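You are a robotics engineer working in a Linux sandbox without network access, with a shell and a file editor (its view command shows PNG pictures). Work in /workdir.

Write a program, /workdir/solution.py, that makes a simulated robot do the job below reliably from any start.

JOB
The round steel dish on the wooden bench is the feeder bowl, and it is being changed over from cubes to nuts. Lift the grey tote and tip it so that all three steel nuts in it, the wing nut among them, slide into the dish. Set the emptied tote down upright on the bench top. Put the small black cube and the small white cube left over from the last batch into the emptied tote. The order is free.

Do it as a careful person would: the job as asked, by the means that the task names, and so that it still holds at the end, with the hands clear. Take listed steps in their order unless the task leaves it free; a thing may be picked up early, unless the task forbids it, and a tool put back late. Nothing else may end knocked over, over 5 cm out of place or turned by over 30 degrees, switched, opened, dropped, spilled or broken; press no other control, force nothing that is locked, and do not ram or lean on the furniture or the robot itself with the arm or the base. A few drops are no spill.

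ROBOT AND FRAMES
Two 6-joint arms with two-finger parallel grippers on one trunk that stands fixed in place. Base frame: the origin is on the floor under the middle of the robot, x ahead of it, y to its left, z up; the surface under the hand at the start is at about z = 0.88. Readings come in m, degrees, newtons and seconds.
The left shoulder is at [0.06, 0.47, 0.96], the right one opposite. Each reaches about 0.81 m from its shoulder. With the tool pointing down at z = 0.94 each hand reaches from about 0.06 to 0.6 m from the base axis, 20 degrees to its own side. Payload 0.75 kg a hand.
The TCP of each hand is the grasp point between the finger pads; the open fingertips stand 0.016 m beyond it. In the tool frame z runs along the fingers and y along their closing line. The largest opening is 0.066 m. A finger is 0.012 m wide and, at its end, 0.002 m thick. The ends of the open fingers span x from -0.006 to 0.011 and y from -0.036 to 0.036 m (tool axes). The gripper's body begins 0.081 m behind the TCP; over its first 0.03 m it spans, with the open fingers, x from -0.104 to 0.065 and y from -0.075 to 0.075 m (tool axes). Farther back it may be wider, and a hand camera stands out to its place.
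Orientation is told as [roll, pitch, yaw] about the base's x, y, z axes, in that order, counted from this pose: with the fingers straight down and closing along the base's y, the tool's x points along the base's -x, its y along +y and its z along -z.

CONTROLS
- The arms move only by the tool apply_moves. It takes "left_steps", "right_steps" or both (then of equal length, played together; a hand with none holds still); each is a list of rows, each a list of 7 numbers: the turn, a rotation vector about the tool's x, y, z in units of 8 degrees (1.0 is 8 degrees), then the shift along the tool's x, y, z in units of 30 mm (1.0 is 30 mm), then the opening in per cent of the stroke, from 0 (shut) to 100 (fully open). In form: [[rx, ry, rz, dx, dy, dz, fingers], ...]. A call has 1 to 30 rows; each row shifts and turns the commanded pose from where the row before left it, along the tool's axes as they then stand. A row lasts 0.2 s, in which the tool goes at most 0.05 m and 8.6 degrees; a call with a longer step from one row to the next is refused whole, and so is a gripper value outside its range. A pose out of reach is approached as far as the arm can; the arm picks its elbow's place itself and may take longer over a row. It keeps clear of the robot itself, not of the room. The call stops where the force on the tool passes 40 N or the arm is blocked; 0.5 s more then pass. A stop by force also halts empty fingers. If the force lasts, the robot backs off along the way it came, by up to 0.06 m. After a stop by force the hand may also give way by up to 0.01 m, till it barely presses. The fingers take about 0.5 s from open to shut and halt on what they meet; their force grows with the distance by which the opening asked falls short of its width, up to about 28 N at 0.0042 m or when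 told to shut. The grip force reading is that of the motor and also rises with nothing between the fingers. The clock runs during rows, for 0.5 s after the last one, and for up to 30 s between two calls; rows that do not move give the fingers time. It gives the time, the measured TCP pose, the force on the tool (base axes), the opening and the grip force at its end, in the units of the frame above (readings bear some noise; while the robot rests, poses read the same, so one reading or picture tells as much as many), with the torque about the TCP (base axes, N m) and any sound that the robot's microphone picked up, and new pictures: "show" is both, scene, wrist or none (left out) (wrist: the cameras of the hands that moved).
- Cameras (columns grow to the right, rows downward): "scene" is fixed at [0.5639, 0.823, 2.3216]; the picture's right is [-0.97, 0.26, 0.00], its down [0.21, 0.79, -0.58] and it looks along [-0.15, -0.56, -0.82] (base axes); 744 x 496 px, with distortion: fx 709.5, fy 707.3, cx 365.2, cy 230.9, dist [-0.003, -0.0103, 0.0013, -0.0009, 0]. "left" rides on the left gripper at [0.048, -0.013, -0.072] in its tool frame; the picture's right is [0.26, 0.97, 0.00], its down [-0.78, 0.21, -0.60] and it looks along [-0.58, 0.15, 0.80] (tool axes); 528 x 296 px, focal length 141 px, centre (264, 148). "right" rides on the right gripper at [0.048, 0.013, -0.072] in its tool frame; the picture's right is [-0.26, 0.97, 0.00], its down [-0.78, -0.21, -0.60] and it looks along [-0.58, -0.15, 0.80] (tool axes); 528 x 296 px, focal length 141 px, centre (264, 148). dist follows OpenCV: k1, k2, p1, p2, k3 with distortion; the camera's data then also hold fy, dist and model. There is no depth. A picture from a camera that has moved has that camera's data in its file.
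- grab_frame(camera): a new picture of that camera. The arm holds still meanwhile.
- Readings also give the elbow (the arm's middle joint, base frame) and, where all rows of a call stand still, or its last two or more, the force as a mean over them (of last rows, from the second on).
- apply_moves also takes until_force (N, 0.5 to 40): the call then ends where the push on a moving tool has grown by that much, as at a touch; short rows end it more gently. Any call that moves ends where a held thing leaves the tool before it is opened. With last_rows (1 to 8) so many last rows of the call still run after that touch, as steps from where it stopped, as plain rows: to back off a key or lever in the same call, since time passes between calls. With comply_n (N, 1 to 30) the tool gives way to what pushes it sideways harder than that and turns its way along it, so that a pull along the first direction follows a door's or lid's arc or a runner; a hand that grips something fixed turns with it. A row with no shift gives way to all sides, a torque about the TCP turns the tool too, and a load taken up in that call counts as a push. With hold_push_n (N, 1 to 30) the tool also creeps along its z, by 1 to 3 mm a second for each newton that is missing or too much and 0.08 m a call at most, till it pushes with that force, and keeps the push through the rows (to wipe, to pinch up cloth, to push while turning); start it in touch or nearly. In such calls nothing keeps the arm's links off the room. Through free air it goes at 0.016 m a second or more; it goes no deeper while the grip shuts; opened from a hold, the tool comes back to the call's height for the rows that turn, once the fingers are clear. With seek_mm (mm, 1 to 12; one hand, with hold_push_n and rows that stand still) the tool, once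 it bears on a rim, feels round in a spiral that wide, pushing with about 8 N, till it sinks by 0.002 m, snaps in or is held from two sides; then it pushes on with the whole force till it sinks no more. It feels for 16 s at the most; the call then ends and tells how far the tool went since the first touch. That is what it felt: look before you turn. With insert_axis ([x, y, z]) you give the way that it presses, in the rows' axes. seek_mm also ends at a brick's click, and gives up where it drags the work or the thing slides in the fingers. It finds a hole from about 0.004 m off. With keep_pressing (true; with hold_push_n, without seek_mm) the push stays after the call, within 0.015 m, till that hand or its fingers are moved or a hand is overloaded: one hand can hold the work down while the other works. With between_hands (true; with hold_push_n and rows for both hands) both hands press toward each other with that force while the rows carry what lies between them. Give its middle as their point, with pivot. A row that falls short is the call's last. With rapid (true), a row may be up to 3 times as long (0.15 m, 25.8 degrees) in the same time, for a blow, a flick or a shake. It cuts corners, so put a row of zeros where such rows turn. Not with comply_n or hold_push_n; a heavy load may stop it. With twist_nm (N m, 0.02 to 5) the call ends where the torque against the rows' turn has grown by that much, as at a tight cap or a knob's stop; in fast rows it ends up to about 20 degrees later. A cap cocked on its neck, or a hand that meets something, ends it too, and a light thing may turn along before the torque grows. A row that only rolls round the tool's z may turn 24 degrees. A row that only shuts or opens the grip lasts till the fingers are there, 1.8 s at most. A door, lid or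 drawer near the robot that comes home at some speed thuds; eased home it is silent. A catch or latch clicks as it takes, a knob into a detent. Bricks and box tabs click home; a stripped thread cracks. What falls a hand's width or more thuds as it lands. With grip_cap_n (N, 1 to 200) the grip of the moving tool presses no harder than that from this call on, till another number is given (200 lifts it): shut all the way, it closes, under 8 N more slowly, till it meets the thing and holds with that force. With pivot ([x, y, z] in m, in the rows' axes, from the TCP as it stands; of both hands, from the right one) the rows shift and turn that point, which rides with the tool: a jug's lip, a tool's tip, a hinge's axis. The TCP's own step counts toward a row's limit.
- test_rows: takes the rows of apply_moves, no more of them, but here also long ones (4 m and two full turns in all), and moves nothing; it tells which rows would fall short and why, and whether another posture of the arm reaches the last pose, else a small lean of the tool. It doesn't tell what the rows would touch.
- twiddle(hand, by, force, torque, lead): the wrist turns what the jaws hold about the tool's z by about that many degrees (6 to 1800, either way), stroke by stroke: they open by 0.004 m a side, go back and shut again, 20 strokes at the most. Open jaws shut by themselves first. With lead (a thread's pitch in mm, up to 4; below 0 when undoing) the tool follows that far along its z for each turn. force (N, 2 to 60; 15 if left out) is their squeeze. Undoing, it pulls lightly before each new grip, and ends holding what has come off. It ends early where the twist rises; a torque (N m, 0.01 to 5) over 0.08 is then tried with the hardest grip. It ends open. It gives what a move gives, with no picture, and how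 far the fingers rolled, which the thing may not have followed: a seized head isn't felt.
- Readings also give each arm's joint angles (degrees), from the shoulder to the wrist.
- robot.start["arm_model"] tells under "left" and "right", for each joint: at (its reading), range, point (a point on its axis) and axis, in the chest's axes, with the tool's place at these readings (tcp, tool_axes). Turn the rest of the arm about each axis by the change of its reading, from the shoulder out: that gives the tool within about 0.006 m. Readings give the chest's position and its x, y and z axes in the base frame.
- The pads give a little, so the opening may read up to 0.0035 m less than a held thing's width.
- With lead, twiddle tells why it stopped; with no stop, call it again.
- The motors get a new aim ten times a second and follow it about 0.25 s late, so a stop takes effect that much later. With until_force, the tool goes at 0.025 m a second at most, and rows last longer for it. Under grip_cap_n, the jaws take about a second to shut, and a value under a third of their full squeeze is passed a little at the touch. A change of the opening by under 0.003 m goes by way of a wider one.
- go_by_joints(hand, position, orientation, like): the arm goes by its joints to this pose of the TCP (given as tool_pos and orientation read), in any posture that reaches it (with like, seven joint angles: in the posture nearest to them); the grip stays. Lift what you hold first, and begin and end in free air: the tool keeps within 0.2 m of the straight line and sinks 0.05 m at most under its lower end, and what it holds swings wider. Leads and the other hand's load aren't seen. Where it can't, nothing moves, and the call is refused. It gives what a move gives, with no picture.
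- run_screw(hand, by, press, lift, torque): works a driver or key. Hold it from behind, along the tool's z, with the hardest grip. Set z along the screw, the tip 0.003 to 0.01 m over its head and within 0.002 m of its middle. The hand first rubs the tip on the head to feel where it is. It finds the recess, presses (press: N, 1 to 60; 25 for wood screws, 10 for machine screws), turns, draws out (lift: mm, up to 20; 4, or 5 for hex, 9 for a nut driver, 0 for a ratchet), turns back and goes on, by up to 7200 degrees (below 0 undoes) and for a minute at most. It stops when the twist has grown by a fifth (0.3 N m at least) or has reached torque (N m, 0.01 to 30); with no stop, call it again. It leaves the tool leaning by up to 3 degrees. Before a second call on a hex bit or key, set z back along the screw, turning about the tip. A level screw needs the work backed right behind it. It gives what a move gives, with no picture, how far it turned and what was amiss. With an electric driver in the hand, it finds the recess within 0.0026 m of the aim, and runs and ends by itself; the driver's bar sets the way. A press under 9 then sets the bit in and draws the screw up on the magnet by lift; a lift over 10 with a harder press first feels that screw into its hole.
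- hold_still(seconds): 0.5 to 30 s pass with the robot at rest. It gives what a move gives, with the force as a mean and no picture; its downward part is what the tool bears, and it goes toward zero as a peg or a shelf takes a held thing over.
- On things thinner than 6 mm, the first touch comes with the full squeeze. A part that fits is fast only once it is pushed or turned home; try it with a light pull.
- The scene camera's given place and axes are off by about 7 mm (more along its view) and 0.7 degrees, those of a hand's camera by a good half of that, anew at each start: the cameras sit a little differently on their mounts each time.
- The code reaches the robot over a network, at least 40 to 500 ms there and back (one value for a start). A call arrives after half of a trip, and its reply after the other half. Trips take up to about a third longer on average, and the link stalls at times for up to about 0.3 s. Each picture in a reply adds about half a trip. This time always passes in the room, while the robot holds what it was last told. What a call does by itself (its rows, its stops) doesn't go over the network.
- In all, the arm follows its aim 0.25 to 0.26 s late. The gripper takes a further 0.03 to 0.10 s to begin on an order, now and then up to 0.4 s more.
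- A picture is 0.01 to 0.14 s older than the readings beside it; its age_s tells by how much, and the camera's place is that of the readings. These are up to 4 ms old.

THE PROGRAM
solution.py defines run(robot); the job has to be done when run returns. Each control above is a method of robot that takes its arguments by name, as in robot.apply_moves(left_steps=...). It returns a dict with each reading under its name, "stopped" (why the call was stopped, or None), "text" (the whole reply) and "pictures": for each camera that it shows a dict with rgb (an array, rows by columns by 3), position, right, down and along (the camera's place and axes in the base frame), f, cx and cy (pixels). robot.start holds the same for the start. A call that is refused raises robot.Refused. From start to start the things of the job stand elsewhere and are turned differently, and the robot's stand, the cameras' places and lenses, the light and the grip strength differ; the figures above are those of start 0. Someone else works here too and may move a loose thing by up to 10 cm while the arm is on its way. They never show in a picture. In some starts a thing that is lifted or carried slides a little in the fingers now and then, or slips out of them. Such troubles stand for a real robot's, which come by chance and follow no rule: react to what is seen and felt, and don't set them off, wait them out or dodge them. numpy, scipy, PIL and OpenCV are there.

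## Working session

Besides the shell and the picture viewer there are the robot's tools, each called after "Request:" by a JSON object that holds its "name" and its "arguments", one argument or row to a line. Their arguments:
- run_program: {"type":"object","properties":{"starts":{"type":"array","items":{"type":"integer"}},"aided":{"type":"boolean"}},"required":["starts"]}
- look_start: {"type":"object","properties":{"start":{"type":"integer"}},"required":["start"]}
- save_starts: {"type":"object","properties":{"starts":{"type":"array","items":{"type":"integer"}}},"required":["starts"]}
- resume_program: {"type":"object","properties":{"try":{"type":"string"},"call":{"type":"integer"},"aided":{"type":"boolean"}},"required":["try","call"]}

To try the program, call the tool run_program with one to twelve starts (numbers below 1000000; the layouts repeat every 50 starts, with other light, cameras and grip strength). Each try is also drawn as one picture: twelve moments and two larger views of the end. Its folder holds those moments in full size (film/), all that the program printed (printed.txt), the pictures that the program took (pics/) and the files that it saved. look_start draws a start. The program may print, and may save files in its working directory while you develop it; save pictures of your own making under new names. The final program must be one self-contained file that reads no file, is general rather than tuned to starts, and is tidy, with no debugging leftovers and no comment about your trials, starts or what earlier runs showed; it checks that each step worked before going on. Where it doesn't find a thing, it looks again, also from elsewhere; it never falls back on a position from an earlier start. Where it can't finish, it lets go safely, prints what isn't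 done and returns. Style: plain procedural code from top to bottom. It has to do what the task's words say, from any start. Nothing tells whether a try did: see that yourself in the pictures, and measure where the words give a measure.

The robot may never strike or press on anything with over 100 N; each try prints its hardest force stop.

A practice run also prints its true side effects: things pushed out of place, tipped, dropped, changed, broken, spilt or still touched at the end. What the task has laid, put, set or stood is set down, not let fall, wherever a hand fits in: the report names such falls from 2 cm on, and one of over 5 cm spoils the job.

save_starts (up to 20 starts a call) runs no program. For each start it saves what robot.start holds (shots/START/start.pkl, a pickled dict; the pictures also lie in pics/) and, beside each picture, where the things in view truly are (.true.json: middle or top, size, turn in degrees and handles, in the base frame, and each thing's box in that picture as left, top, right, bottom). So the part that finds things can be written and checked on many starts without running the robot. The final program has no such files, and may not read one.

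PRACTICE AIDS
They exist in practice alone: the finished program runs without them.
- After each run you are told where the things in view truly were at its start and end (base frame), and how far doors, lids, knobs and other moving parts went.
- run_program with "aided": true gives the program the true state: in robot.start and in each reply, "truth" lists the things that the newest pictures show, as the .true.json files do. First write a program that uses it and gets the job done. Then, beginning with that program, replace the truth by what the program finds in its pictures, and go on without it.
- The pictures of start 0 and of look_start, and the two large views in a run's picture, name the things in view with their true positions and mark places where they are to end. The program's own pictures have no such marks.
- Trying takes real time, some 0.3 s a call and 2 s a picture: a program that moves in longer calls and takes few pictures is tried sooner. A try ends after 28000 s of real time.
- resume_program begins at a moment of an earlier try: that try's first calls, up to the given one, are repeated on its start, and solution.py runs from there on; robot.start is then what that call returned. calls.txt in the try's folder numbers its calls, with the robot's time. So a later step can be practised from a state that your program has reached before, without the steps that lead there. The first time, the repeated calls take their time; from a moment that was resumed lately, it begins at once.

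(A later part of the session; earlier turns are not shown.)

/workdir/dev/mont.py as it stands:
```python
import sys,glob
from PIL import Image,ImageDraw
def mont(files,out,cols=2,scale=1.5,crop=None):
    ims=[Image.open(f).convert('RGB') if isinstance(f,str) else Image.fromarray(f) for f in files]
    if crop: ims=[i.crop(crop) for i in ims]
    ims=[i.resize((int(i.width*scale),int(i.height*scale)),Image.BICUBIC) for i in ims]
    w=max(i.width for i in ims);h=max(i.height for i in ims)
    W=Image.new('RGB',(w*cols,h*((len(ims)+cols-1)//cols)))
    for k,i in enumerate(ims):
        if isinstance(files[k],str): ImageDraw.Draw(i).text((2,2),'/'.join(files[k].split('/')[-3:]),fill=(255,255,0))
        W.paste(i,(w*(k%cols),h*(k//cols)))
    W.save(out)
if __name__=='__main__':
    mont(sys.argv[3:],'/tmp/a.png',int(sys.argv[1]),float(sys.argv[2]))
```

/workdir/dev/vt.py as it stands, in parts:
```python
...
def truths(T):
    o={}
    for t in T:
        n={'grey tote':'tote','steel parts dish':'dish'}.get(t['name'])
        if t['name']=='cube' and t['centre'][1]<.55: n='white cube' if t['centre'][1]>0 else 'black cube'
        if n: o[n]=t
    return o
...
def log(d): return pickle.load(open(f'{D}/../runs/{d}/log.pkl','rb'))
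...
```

```bash
cd /workdir; cat runs/008_start1/out.txt | cut -c1-220; head -90 runs/008_start0/out.txt | cut -c1-200
```

```text
2.7 let_go/park l [0.113 0.21  1.103] err [2 0 2] lead [-2  0  1] F 9 w 0.0662 q [ 79 -16  99   0  97   1]
5.5 let_go/park r [ 0.111 -0.207  1.102] err [1 3 1] lead [-1 -3  2] F 14 w 0.0661 q [ 79 -16  99   0  98   1]
    search tote scene 0.78 [ 0.425 -0.013  0.872] [0 0 0]
    search dish scene 0.84 [ 0.501 -0.296  0.888] [ 0  0 -3]
    search black cube scene 0.70 [ 0.303 -0.279  0.879] [0 0 3]
    search white cube scene 0.71 [0.41  0.172 0.878] [ 0  0 -7]
10.4 take_tote/close_in r [ 0.332 -0.116  1.095] err [-3 -3  4] lead [ 3  3 -1] F 15 w 0.0661 q [ 45   5  79  16  78 -45]
    search tote wrist 0.66 [0.425 0.001 0.889] [ 1  0 -3]
12.7 take_tote/close_in r [ 0.326 -0.043  1.062] err [-1 -4  5] lead [ 1  4 -1] F 17 w 0.0661 q [ 52  14  74  14  70 -36]
    search tote wrist 0.71 [0.421 0.008 0.887] [ 1  0 -3]
16.1 take_tote/close_in r [0.327 0.011 0.964] err [0 0 0] lead [-1  0 -6] F 5 w 0.0661 q [ 56  24  77  14  56 -35]
20.9 take_tote r [0.326 0.009 0.982] err [ 0  0 -9] lead [ 0  0 32] F 14 w 0.0071 q [ 59  22  78   4  54 -30]
!!SETBACK in move the tote slipped
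    free [-0.028 -0.023  0.   ]
!! 27.0 let_go/set_tote_down stopped in row 2 (right hand): the force on the tool passed its limit at 40 N (the readings are from after the stop); the commanded pose is now the me
!! 29.0 let_go/set_tote_down stopped in row 4 (right hand): the force on the tool passed its limit at 40 N (the readings are from after the stop); the commanded pose is now the me
!!SETBACK in move the right arm is blocked
    free [-0.028 -0.023  0.   ]
!! 32.9 let_go/set_tote_down stopped in row 1 (right hand): the force on the tool passed its limit at 40 N (the readings are from after the stop); the commanded pose is now the me
!! 35.2 let_go/set_tote_down stopped in row 4 (right hand): the force on the tool passed its limit at 40 N (the readings are from after the stop); the commanded pose is now the me
!!SETBACK in move the right arm is blocked
    free [-0.028 -0.023  0.   ]
!!SETBACK in move the right arm is blocked
    free [-0.028 -0.023  0.   ]
!!SETBACK in move the right arm is blocked
    free [-0.028 -0.023  0.   ]
!!SETBACK in move the right arm is blocked
!!CRASH Traceback (most recent call last):
  File "solution.py", line 863, in run
    try: _run(_Proxy(robot))
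         ~~~~^^^^^^^^^^^^^^^
  File "solution.py", line 822, in run
    let_go()
    ~~~~~~^^
  File "solution.py", line 789, in let_go
    set_tote_down()
    ~~~~~~~~~~~~~^^
  File "solution.py", line 706, in set_tote_down
    move("right", place - 0.002 * Z, facing, SLOW, within=0.008)
    ~~~~^^^^^^^^^^^^^^^^^^^^^^^^^^^^^^^^^^^^^^^^^^^^^^^^^^^^^^^^
  File "solution.py", line 834, in g
    try: r=f(*a,**k)
           ~^^^^^^^^
  File "solution.py", line 392, in move
    raise Setback(f"the {hand} arm is blocked")
<run_path>.Setback: the right arm is blocked

2.9 let_go/park l [0.112 0.209 1.102] err [ 2 -1  2] lead [-2  1  1] F 11 w 0.066 q [ 79 -16  99   0  98   1]
5.8 let_go/park r [ 0.112 -0.208  1.102] err [1 2 1] lead [-1 -2  2] F 13 w 0.066 q [ 79 -16  99   0  97   1]
    search tote scene 0.77 [0.422 0.017 0.881] [0 0 0]
    search dish scene 0.64 [ 0.494 -0.246  0.888] [-1  0  4]
    search black cube scene 0.66 [ 0.244 -0.193  0.879] [ 0  0 18]
    search white cube scene 0.61 [0.482 0.216 0.879] [ 0  0 60]
10.7 take_tote/close_in r [ 0.329 -0.086  1.096] err [-3 -3  5] lead [ 3  3 -1] F 16 w 0.066 q [ 48   9  74  15  78 -43]
    search tote wrist 0.71 [0.419 0.007 0.888] [ 1 -1  0]
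13.7 take_tote/close_in r [ 0.326 -0.039  1.054] err [1 0 0] lead [-3  2 -6] F 6 w 0.066 q [ 52  14  75  15  69 -41]
    search tote wrist 0.71 [0.418 0.009 0.887] [1 0 0]
17.0 take_tote/close_in r [0.326 0.004 0.965] err [0 0 0] lead [-2  0 -6] F 6 w 0.066 q [ 55  23  78  16  56 -41]
21.8 take_tote r [0.324 0.003 0.986] err [-2  0 -8] lead [ 0  0 29] F 24 w 0.0054 q [ 58  20  79   7  54 -37]
23.8 take_tote r [ 0.316 -0.013  1.056] err [  0   3 -18] lead [ 0 -3 32] F 13 w 0.0054 q [ 58  17  70   7  69 -35]
27.6 tip_tote r [ 0.35  -0.112  1.135] err [ 0  8 -4] lead [ 0 -8 18] F 20 w 0.0054 q [55  5 72 -9 79  2]
32.9 tip_tote r [ 0.408 -0.148  1.181] err [-2  1 10] lead [ 2 -1  3] F 28 w 0.0054 q [ 47  13  52 -11  92  56]
39.7 tip_tote r [ 0.45  -0.157  1.202] err [  9   3 -18] lead [-7 -4 21] F 20 w 0.0056 q [34  5 65 12 69 72]
43.6 tip_tote r [ 0.448 -0.164  1.235] err [-1 -3  5] lead [-5  0 16] F 8 w 0.0056 q [28  5 62 26 71 84]
46.7 tip_tote r [ 0.428 -0.122  1.23 ] err [ 3  3 -7] lead [-9 -4 23] F 19 w 0.0056 q [39 -4 83 14 39 86]
50.5 tip_tote/watch_dish l [0.441 0.111 1.074] err [-3  0  4] lead [3 0 0] F 4 w 0.066 q [  25   10  100   82   53 -103]
51.4 tip_tote/watch_dish l [0.446 0.111 1.053] err [2 0 3] lead [ 0  0 -3] F 6 w 0.066 q [  25   13  102   87   52 -110]
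    held True [0.503 0.504] [-24 -15 -15] [1 3 4]
    search dish wrist 0.74 [ 0.529 -0.265  0.907] [-2  0 -6]
57.0 tip_tote r [ 0.478 -0.172  1.207] err [ 3  0 -5] lead [-4  1 11] F 7 w 0.0056 q [28 -4 91 40 31 65]
    held True [0.503 0.502] [-27 -16 -17] [1 4 3]
    search dish wrist 0.66 [ 0.529 -0.264  0.907] [-1  0  0]
64.5 tip_tote r [ 0.458 -0.209  1.183] err [ 0  0 -2] lead [-8 -2 23] F 13 w 0.0056 q [ 21 -11 110  83  29  24]
    held True [0.487 0.484] [-30 -16 -18] [1 4 3]
    search dish wrist 0.67 [ 0.527 -0.248  0.91 ] [-1  0  2]
66.4 tip_tote r [ 0.45  -0.197  1.187] err [ 0 -2 -1] lead [-7  0 24] F 11 w 0.0056 q [ 23 -11 110  84  28  23]
    held True [0.487 0.486] [-27 -19 -19] [0 3 2]
    search dish wrist 0.65 [ 0.529 -0.266  0.907] [-1  0  3]
68.3 tip_tote r [ 0.458 -0.212  1.19 ] err [0 2 5] lead [-6 -3 19] F 17 w 0.0056 q [ 22 -12 111  87  26  20]
    held True [0.488 0.482] [-30 -18 -18] [0 4 2]
    search dish wrist 0.67 [ 0.527 -0.254  0.908] [-1  0  2]
74.6 tip_tote r [ 0.443 -0.233  1.178] err [ 0 -1  0] lead [-7 -1 18] F 16 w 0.0056 q [ 17 -15 119 106  34   2]
    held True [0.47 0.47] [-29 -20 -20] [0 4 2]
    search dish wrist 0.66 [ 0.529 -0.255  0.908] [-1  0  0]
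79.3 tip_tote r [ 0.434 -0.26   1.164] err [0 0 1] lead [-6  0 17] F 16 w 0.0056 q [ 13 -15 128 121  44 -10]
    held True [0.459 0.459] [-32 -19 -22] [0 3 2]
    search dish wrist 0.65 [ 0.526 -0.254  0.908] [-1  0 -4]
85.8 tip_tote r [ 0.424 -0.281  1.155] err [ 0 -1 -1] lead [1 1 3] F 6 w 0.0056 q [  8 -14 134 128  56 -17]
    held True [0.443 0.443] [-32 -22 -23] [-1  3  0]
    search dish wrist 0.59 [ 0.528 -0.254  0.908] [-1  0  0]
89.5 tip_tote r [ 0.417 -0.301  1.149] err [0 2 0] lead [ 0 -1  3] F 2 w 0.0056 q [  6 -14 139 134  64 -22]
    held True [0.434 0.435] [-35 -19 -24] [1 4 1]
    search dish wrist 0.66 [ 0.53  -0.264  0.906] [-2  0  1]
94.2 tip_tote r [ 0.406 -0.32   1.139] err [0 1 0] lead [ 1 -2  2] F 3 w 0.0056 q [  2  -9 142 135  79 -24]
    held True [0.464 0.464] [-36 -19 -24] [ 0  4 -1]
    search dish wrist 0.66 [ 0.53  -0.263  0.907] [-2  0  3]
98.1 tip_tote r [ 0.399 -0.341  1.127] err [0 0 1] lead [ 0 -3  1] F 3 w 0.0056 q [  0  -5 146 139  89 -28]
103.1 tip_tote r [ 0.425 -0.283  1.188] err [ 6 -1 -5] lead [-6  1 19] F 15 w 0.0056 q [  8 -18 129 123  50 -11]
107.8 set_tote_down/park l [0.111 0.205 1.099] err [ 1 -5  0] lead [-1  5  4] F 13 w 0.066 q [ 79 -16  99   0  97   1]
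115.7 set_tote_down r [ 0.427 -0.125  1.235] err [-1 -2  4] lead [1 2 9] F 20 w 0.0056 q [39 -3 80 13 43 86]
117.6 set_tote_down r [ 0.45  -0.155  1.206] err [0 1 3] lead [0 1 6] F 25 w 0.0056 q [34  5 65 13 68 72]
    search black cube scene 0.68 [ 0.244 -0.193  0.879] [ 0  0 16]
    search white cube scene 0.60 [0.482 0.216 0.878] [ 0  0 57]
122.6 set_tote_down r [ 0.407 -0.147  1.183] err [0 1 2] lead [1 0 3] F 27 w 0.0051 q [ 47  13  51 -10  93  57]
127.9 set_tote_down r [ 0.353 -0.106  1.129] err [ 3  5 -5] lead [-3 -5 19] F 22 w 0.0055 q [55  8 68 -9 82  3]
    free [ 0.004 -0.011  0.   ]
131.7 set_tote_down r [ 0.33  -0.01   1.065] err [ 0 -2 10] lead [0 2 3] F 1 w 0.0055 q [ 57  17  69   7  68 -35]
    held True [0.57  0.562] [ -4 -13   0] [1 8 1]
135.4 set_tote_down r [ 0.332 -0.009  0.999] err [ 0  0 -1] lead [1 1 3] F 1 w 0.0055 q [ 57  20  76   5  60 -34]
136.8 set_tote_down r [ 0.333 -0.007  0.965] err [0 0 2] lead [0 1 1] F 5 w 0.0055 q [ 57  21  81   5  53 -35]
140.0 set_tote_down r [ 0.333 -0.065  1.062] err [  0   2 -12] lead [ 0 -2 16] F 6 w 0.066 q [ 53  11  77   6  70 -38]
!!SETBACK in move the right hand can't reach [ 0.43 -0.06  1.1 ]
142.3 let_go/park r [ 0.111 -0.208  1.102] err [0 2 1] lead [ 0 -2  2] F 12 w 0.066 q [ 79 -16  99   0  97   1]
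    search tote scene 0.73 [0.426 0.006 0.88 ] [0 0 0]
    search dish scene 0.56 [ 0.494 -0.245  0.889] [0 0 6]
    search black cube scene 0.66 [ 0.244 -0.193  0.878] [ 0  0 18]
    search white cube scene 0.60 [0.482 0.216 0.879] [ 0  0 59]
147.0 take_tote/close_in r [ 0.331 -0.098  1.095] err [-4 -4  4] lead [4 4 0] F 14 w 0.066 q [ 47   7  76  16  78 -43]
    search tote wrist 0.73 [ 0.421 -0.005  0.888] [1 0 0]
150.1 take_tote/close_in r [ 0.33  -0.048  1.056] err [0 1 1] lead [ 0  2 -3] F 9 w 0.066 q [ 51  13  76  15  70 -41]
    search tote wrist 0.68 [0.422 0.005 0.886] [1 0 0]
153.4 take_tote/close_in r [0.329 0.003 0.964] err [0 1 0] lead [-1  0 -6] F 6 w 0.066 q [ 55  24  78  15  57 -40]
158.1 take_tote r [0.326 0.001 0.982] err [-2 -1 -9] lead [ 1  2 32] F 14 w 0.0048 q [ 58  21  79   6  54 -35]
160.1 take_tote r [ 0.318 -0.014  1.055] err [ -1   2 -16] lead [ 1 -2 30] F 13 w 0.0048 q [ 58  17  70   5  70 -34]
163.6 tip_tote r [ 0.351 -0.112  1.136] err [ 0  8 -4] lead [ 0 -8 18] F 20 w 0.0048 q [ 55   6  70 -10  81   2]
169.0 tip_tote r [ 0.407 -0.148  1.181] err [-2  1 10] lead [ 2 -1  3] F 28 w 0.0048 q [ 47  13  51 -10  93  56]
176.0 tip_tote r [ 0.45  -0.157  1.202] err [ 10   2 -18] lead [-7 -4 21] F 23 w 0.0048 q [33  6 64 13 70 71]
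179.7 tip_tote r [ 0.448 -0.163  1.237] err [-2 -2  7] lead [-5 -1 14] F 10 w 0.0049 q [28  6 60 27 73 84]
182.8 tip_tote r [ 0.427 -0.113  1.227] err [ 3  3 -7] lead [-8 -4 22] F 18 w 0.0049 q [40 -3 82 15 39 85]
186.5 tip_tote/watch_dish l [0.442 0.111 1.075] err [-1  0  5] lead [ 1  0 -1] F 4 w 0.066 q [  25   10  100   83   53 -104]
187.5 tip_tote/watch_dish l [0.446 0.111 1.052] err [1 0 2] lead [ 0  0 -3] F 6 w 0.066 q [  25   12  102   87   52 -109]
    held True [0.487 0.48 ] [-14 -11 -18] [0 4 3]
    search dish wrist 0.70 [ 0.528 -0.264  0.907] [-2  0  1]
192.7 tip_tote r [ 0.487 -0.167  1.206] err [ 3 -1 -3] lead [-1  1  6] F 4 w 0.0049 q [28 -2 89 38 32 66]
    held True [0.496 0.497] [-20 -22 -19] [2 2 4]
    search dish wrist 0.69 [ 0.527 -0.258  0.908] [-1  0  3]
201.8 tip_tote r [ 0.464 -0.212  1.184] err [ 0 -1 -2] lead [-6 -1 22] F 13 w 0.0049 q [ 20 -10 110  91  30  17]
```

View /workdir/runs/008_start1/film.png

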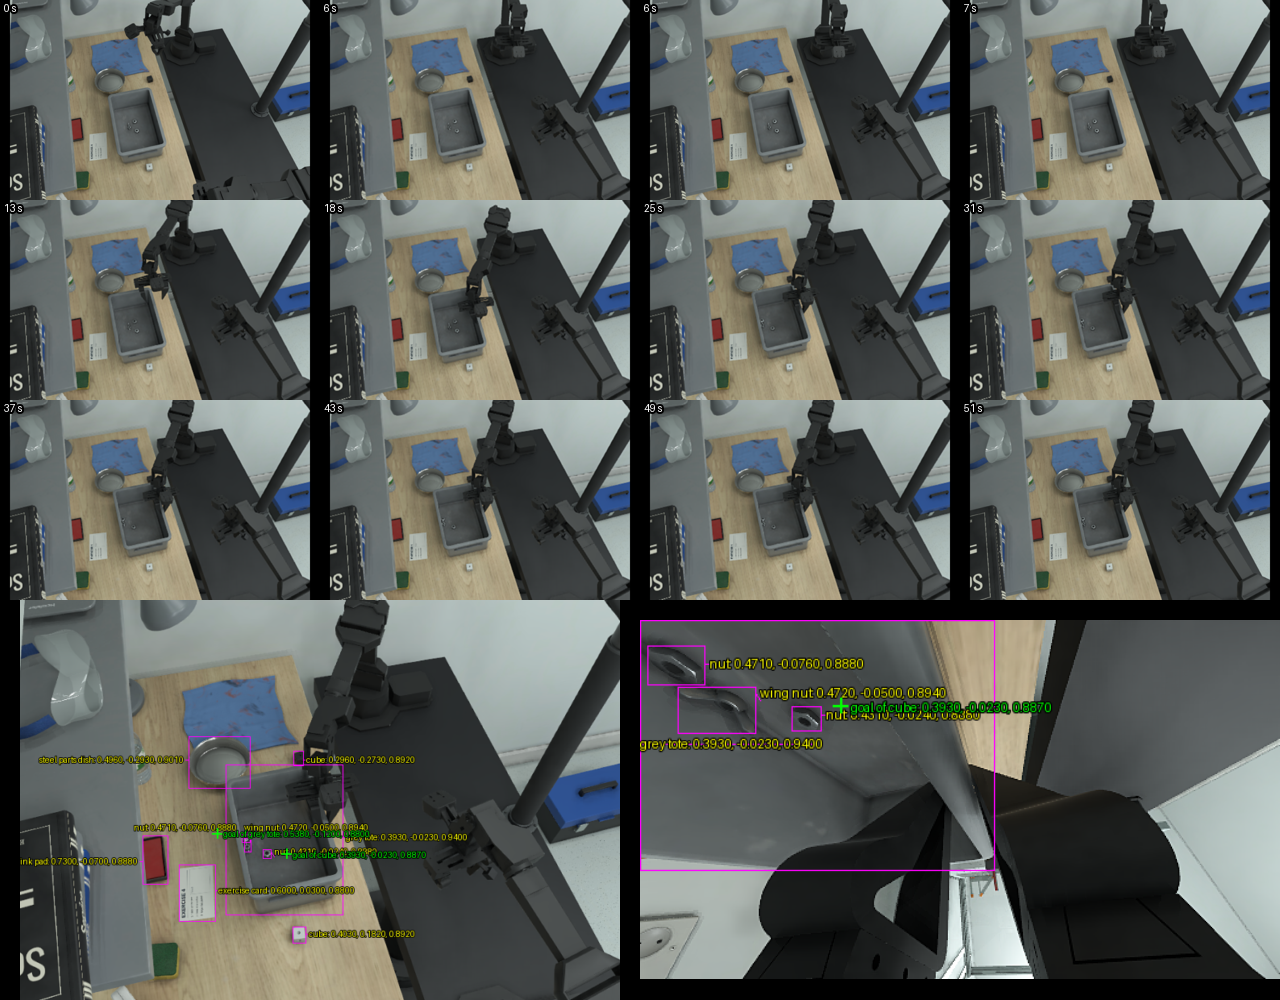

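```bash
cd /workdir/dev; cat > lg.py <<'E'
from vt import *
d=sys.argv[1];a,b=map(float,sys.argv[2:4]);h=sys.argv[4] if len(sys.argv)>4 else 'right';n=sys.argv[5] if len(sys.argv)>5 else 'tote'
for i,(w,r) in enumerate(log(d)):
    if a<=r['t']<=b:
        T=r.get('truth');T=T if isinstance(T,list) or T is None else T.get('things',T)
        t=truths(T).get(n) if T else None
        print(i,f"{r['t']:.1f}",w[-28:],np.array(r[h+'_tool_pos']),np.array(r[h+'_orientation']),'w',r[h+'_grip_width'],'g',r[h+'_grasp_force'],'F',np.int32(r[h+'_ft_force']),list(r.get('pictures',{})),t and (t['centre'],t['yaw'],t.get('tilt'),t.get('foot_top_z')))
E
python3 lg.py 008_start1 12 30; python3 lg.py 008_start0 14 28; sed -n 1,200p e4.py | head -80
```

```text
7 12.7 take_tote/close_in [ 0.326 -0.043  1.062] [  0.1 -25.   86.5] w 0.0661 g 0.0 F [ -9 -13  -6] [] ([0.42, 0.0, 0.94], -90.0, 0, [0.88, 1.0])
8 12.7 take_tote/close_in [ 0.326 -0.043  1.062] [  0.1 -25.   86.5] w 0.0661 g 0.0 F [ -9 -13  -6] ['right'] ([0.42, 0.0, 0.94], -90.0, 0, [0.88, 1.0])
9 15.2 take_tote/close_in [0.327 0.009 0.976] [ -0.9 -25.7  87. ] w 0.0661 g 0.1 F [0 1 5] [] ([0.42, 0.0, 0.94], -90.0, 0, [0.88, 1.0])
10 16.1 take_tote/close_in [0.327 0.011 0.964] [ -0.7 -25.3  86.5] w 0.0661 g 0.1 F [1 0 5] [] ([0.42, 0.0, 0.94], -90.0, 0, [0.88, 1.0])
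11 17.9 take_tote [0.327 0.009 0.961] [ -1.4 -24.7  87.7] w 0.0077 g 32.9 F [-6 -9  0] [] ([0.419, 0.0, 0.94], -90.0, 0, [0.88, 1.0])
12 19.5 take_tote [0.326 0.011 0.961] [ -7.4 -22.4  89.6] w 0.0045 g 33.3 F [13 21 -3] [] ([0.418, 0.0, 0.941], -91.0, 0, [0.88, 1.002])
13 20.9 take_tote [0.326 0.009 0.982] [ -9.7 -23.6  90.8] w 0.0071 g 7.2 F [ 5 11 -8] [] ([0.417, -0.001, 0.959], -90.0, 1, [0.896, 1.023])
14 22.9 take_tote [ 0.319 -0.008  1.057] [ -8.8 -22.   90.7] w 0.0163 g 0.3 F [  1   2 -10] [] ([0.391, -0.014, 0.968], -86.0, 21, [0.876, 1.059])
15 25.5 let_go/set_tote_down [ 0.303 -0.008  0.996] [ -3.9 -27.4  89.2] w 0.012 g 33.5 F [ 9 14 20] [] ([0.399, -0.017, 0.94], -89.0, 0, [0.88, 1.0])
16 27.0 let_go/set_tote_down [ 0.303 -0.008  0.995] [ -3.  -28.   88.3] w 0.012 g 32.7 F [3 4 3] [] ([0.399, -0.017, 0.94], -89.0, 0, [0.88, 1.0])
17 29.0 let_go/set_tote_down [ 0.303 -0.008  0.995] [ -2.9 -28.3  88.2] w 0.0121 g 32.6 F [2 2 0] [] ([0.399, -0.017, 0.94], -89.0, 0, [0.88, 1.0])
10 16.0 take_tote/close_in [0.329 0.002 0.976] [ -1.4 -25.7  91. ] w 0.066 g 0.0 F [2 1 5] [] ([0.42, 0.0, 0.94], -90.0, 0, [0.88, 1.0])
11 17.0 take_tote/close_in [0.326 0.004 0.965] [ -0.6 -25.9  90.3] w 0.066 g 0.1 F [2 2 6] [] ([0.42, 0.0, 0.94], -90.0, 0, [0.88, 1.0])
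12 18.8 take_tote [0.327 0.004 0.965] [ -1.1 -25.7  91.1] w 0.0092 g 27.5 F [-4 -8  1] [] ([0.418, 0.0, 0.94], -90.0, 0, [0.88, 1.0])
13 20.4 take_tote [0.327 0.005 0.966] [ -7.4 -23.2  93.6] w 0.0054 g 28.5 F [12 18 -2] [] ([0.417, 0.0, 0.941], -90.0, 1, [0.88, 1.002])
14 21.8 take_tote [0.324 0.003 0.986] [ -9.1 -24.6  94.3] w 0.0054 g 27.7 F [13 19 -5] [] ([0.415, 0.001, 0.962], -90.0, 2, [0.897, 1.026])
15 23.8 take_tote [ 0.316 -0.013  1.056] [ -7.2 -22.4  93.6] w 0.0054 g 28.1 F [  1   3 -13] [] ([0.407, -0.017, 1.029], -90.0, 2, [0.964, 1.094])
16 25.7 tip_tote [ 0.337 -0.063  1.1  ] [ -7.9 -21.4  72.7] w 0.0054 g 27.7 F [ 8 15 -1] [] ([0.421, -0.101, 1.076], -112.0, 1, [1.011, 1.14])
17 27.6 tip_tote [ 0.35  -0.112  1.135] [ -9.  -23.4  54. ] w 0.0054 g 28.3 F [11 16  3] [] ([0.42, -0.174, 1.113], -131.0, 1, [1.049, 1.177])
def ori(daz,th,ph): return rot(Z,daz)@rot(Y,th)@rot(Z,-ph)
def run(robot):
    try: job(robot)
    finally: dump()
def job(robot):
    init(robot); h='right'
    go('left',[.1,.2,1.12],rot(Z,-80)@DOWN,v=.045,w=8,tag='park')
    go(h,[.3,-.27,1.16],rot(Z,10)@rot(Y,-25)@DOWN,v=.04,tag='survey',show='right scene')
    c=np.array(thing(S['r'],'grey tote')[0]['centre']); c[2]=1.0
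    G=rot(X,24)@rot(Z,90)@DOWN
    z=G[:,2]
    gp=np.array([-.094,-.015,0])+z*0.042; lip=np.array([.088,.138,0])
    go(h,c+gp-z*0.14-Y*.05,G,tag='above',show='right scene')
    c,Rt=true_tote(S['r'],np.eye(3))
    go(h,c+Rt@(gp-z*0.075-Y*.015),Rt@G,tag='near',show='right',tol=.006)
    go(h,c+Rt@gp,Rt@G,tag='in',v=0.015,tol=.003)
    go(h,c+Rt@gp,Rt@G,grip=0,tag='shut',show='right scene',minrows=3)
    H=dict(G=G,gp=gp)
    def meas():
        r=S['r'];p,R=pose(r,h)
        ct,Rt=true_tote(r,R@H['G'].T)
        H['G']=Rt.T@R;H['gp']=Rt.T@(p-ct)
        say('      inhand',np.round(rv(G@H['G'].T),1),np.round(H['gp']*1000),'lip',ct+Rt@lip,'nuts',[np.round(Rt.T@(t['centre']-ct)*1000) for t in r['truth'] if 'nut' in t['name']])
    meas()
    def put(cen,Rt,tag,**k):
        go(h,np.array(cen)+Rt@H['gp'],Rt@H['G'],tag=tag,**k);meas()
    go(h,c+Rt@gp+[-.03,-.02,0.075],Rt@rot(Y,-10)@G,tag='lift',v=0.012,show='right scene',tol=.01);meas();H['G']=rot(Y,-7)@G;H['gp']=gp
    W=[([.37,-.18,1.11],ori(-10,5,45)),([.34,-.27,1.165],ori(-60,35,45)),([.35,-.26,1.18],ori(-85,62,45)),([.37,-.24,1.16],ori(-98,80,38))]
    for k,w in enumerate(W): put(*w,f'w{k}',w=4,v=.02,show='right scene')
    daz=-108
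    dish=np.array(thing(LOG[2][1],'steel parts dish')[0]['centre'])[:2]
    if thing(S['r'],'steel parts dish'): dish=np.array(thing(S['r'],'steel parts dish')[0]['centre'])[:2]
    daz=np.degrees(np.arctan2(dish[1]+.47,dish[0]-.06))-134
    aim=np.array([*dish,0])-0.025*rot(Z,daz)@X
    say('aim',aim)
    def putlip(th,**k):
        Rt=ori(daz,th,22);put(aim+Z*np.interp(th,[84,95,110,130],[.985,.958,.942,.938])-Rt@lip,Rt,f'th{th}',**k)
    putlip(84,w=3,v=.02,tol=.008,show='right scene')
    for rel,dist,zc,el in((35,.40,1.02,14),(50,.42,1.06,20)):
        az=daz+rel
        RL=rot(Z,az)@rot(Y,el-90)@DOWN
        cam=np.array([*dish,zc])-rot(Z,az)@X*dist
        go('left',cam-RL@[.048,-.013,-.072],RL,tag='lview',show='left scene',tol=.01)
    for th in (95,102,106,110,114,118,122,126,132): putlip(th,w=1.2,v=.01,show='right scene left' if th in(102,114,132) else None)
    say('nuts rel dish',[np.round((np.array(t['centre'])-[*dish,.88])@rot(Z,daz)*1000) for t in S['r']['truth'] if 'nut' in t['name']])
    go('left',[.1,.2,1.12],rot(Z,-80)@DOWN,v=.045,w=8,tag='park')
    Rt=ori(daz,120,22);put(aim+Z*.98-Rt@lip,Rt,'up')
    putlip(84,w=5,v=.02)
    for k in(2,1,0): put(*W[k],f'b{k}',w=6,v=.025)
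    go(h,c+gp+[-.03,-.02,0.075],rot(Y,-10)@G,tag='back',show='right scene');meas()
    go(h,c+gp+[-.03,-.01,-.004],G,tag='down',v=.01);meas()
    p,R=pose(S['r'],h)
    go(h,p,R,grip=100,tag='open',minrows=3)
    go(h,p-R[:,2]*0.14-Y*.05,R,tag='out',show='right scene')
    go(h,[*(dish-[.03,0]),1.03],rot(Z,20)@rot(Y,-20)@DOWN,tag='dish',show='right')
    go(h,[.3,-.27,1.16],rot(Z,10)@rot(Y,-25)@DOWN,v=.04,tag='survey2',show='right scene')
```

```bash
cd /workdir/dev; cat > t10.py <<'E'
from vt import *
for d in sorted(os.listdir('../runs')):
    try: L=log(d)
    except Exception: continue
    o=[]
    for w,r in L:
        if 'right_grip_width' in r and r['right_grip_width']<.03 and r['right_grasp_force']<17: o.append((w[-10:],round(r['t'],1),r['right_grip_width'],r['right_grasp_force'],r['right_tool_pos'][2]))
    print(d,o[:8])
E
python3 t10.py; grep -n "slip\|!!" ../runs/007_start47/out.txt | head; python3 lg.py 007_start47 14 34 | cut -c1-200
```

```text
004_start1 []
005_start6 []
006_start0 []
006_start12 []
006_start3 [('place', 103.1, 0.0, 0.0, 1.0168)]
006_start5 []
006_start8 []
006_start9 []
007_start14 []
007_start15 []
007_start21 []
007_start3 []
007_start38 []
007_start47 []
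008_start0 []
008_start1 [('take_tote', 20.9, 0.0071, 7.2, 0.9818), ('take_tote', 22.9, 0.0163, 0.3, 1.0571)]
7 17.9 lift [0.295 0.03  1.027] [-10.  -22.4  93.6] w 0.0137 g 22.5 F [ 6 14 -7] ['right', 'scene'] ([0.382, 0.03, 0.955], -87.0, 10, [0.878, 1.032])
8 21.9 w0 [ 0.314 -0.096  1.091] [ -2.7 -21.6  37. ] w 0.0155 g 22.3 F [10 18  0] ['right', 'scene'] ([0.35, -0.134, 0.99], -142.0, 33, [0.875, 1.105])
9 25.3 w1 [ 0.348 -0.171  1.196] [-4.5 -6.7  2.2] w 0.0156 g 22.2 F [-16 -19 -28] ['right', 'scene'] ([0.349, -0.207, 1.09], -178.0, 41, [0.978, 1.202])
10 26.6 w2 [ 0.349 -0.171  1.196] [-4.4 -6.6  2. ] w 0.0156 g 22.3 F [-13 -14 -23] ['right', 'scene'] ([0.349, -0.208, 1.09], -178.0, 41, [0.978, 1.202])
11 29.2 w3 [ 0.369 -0.166  1.207] [20.5 -1.5  5.2] w 0.0156 g 22.0 F [23 17 17] ['right', 'scene'] ([0.36, -0.156, 1.093], -172.0, 65, [0.969, 1.216])
```

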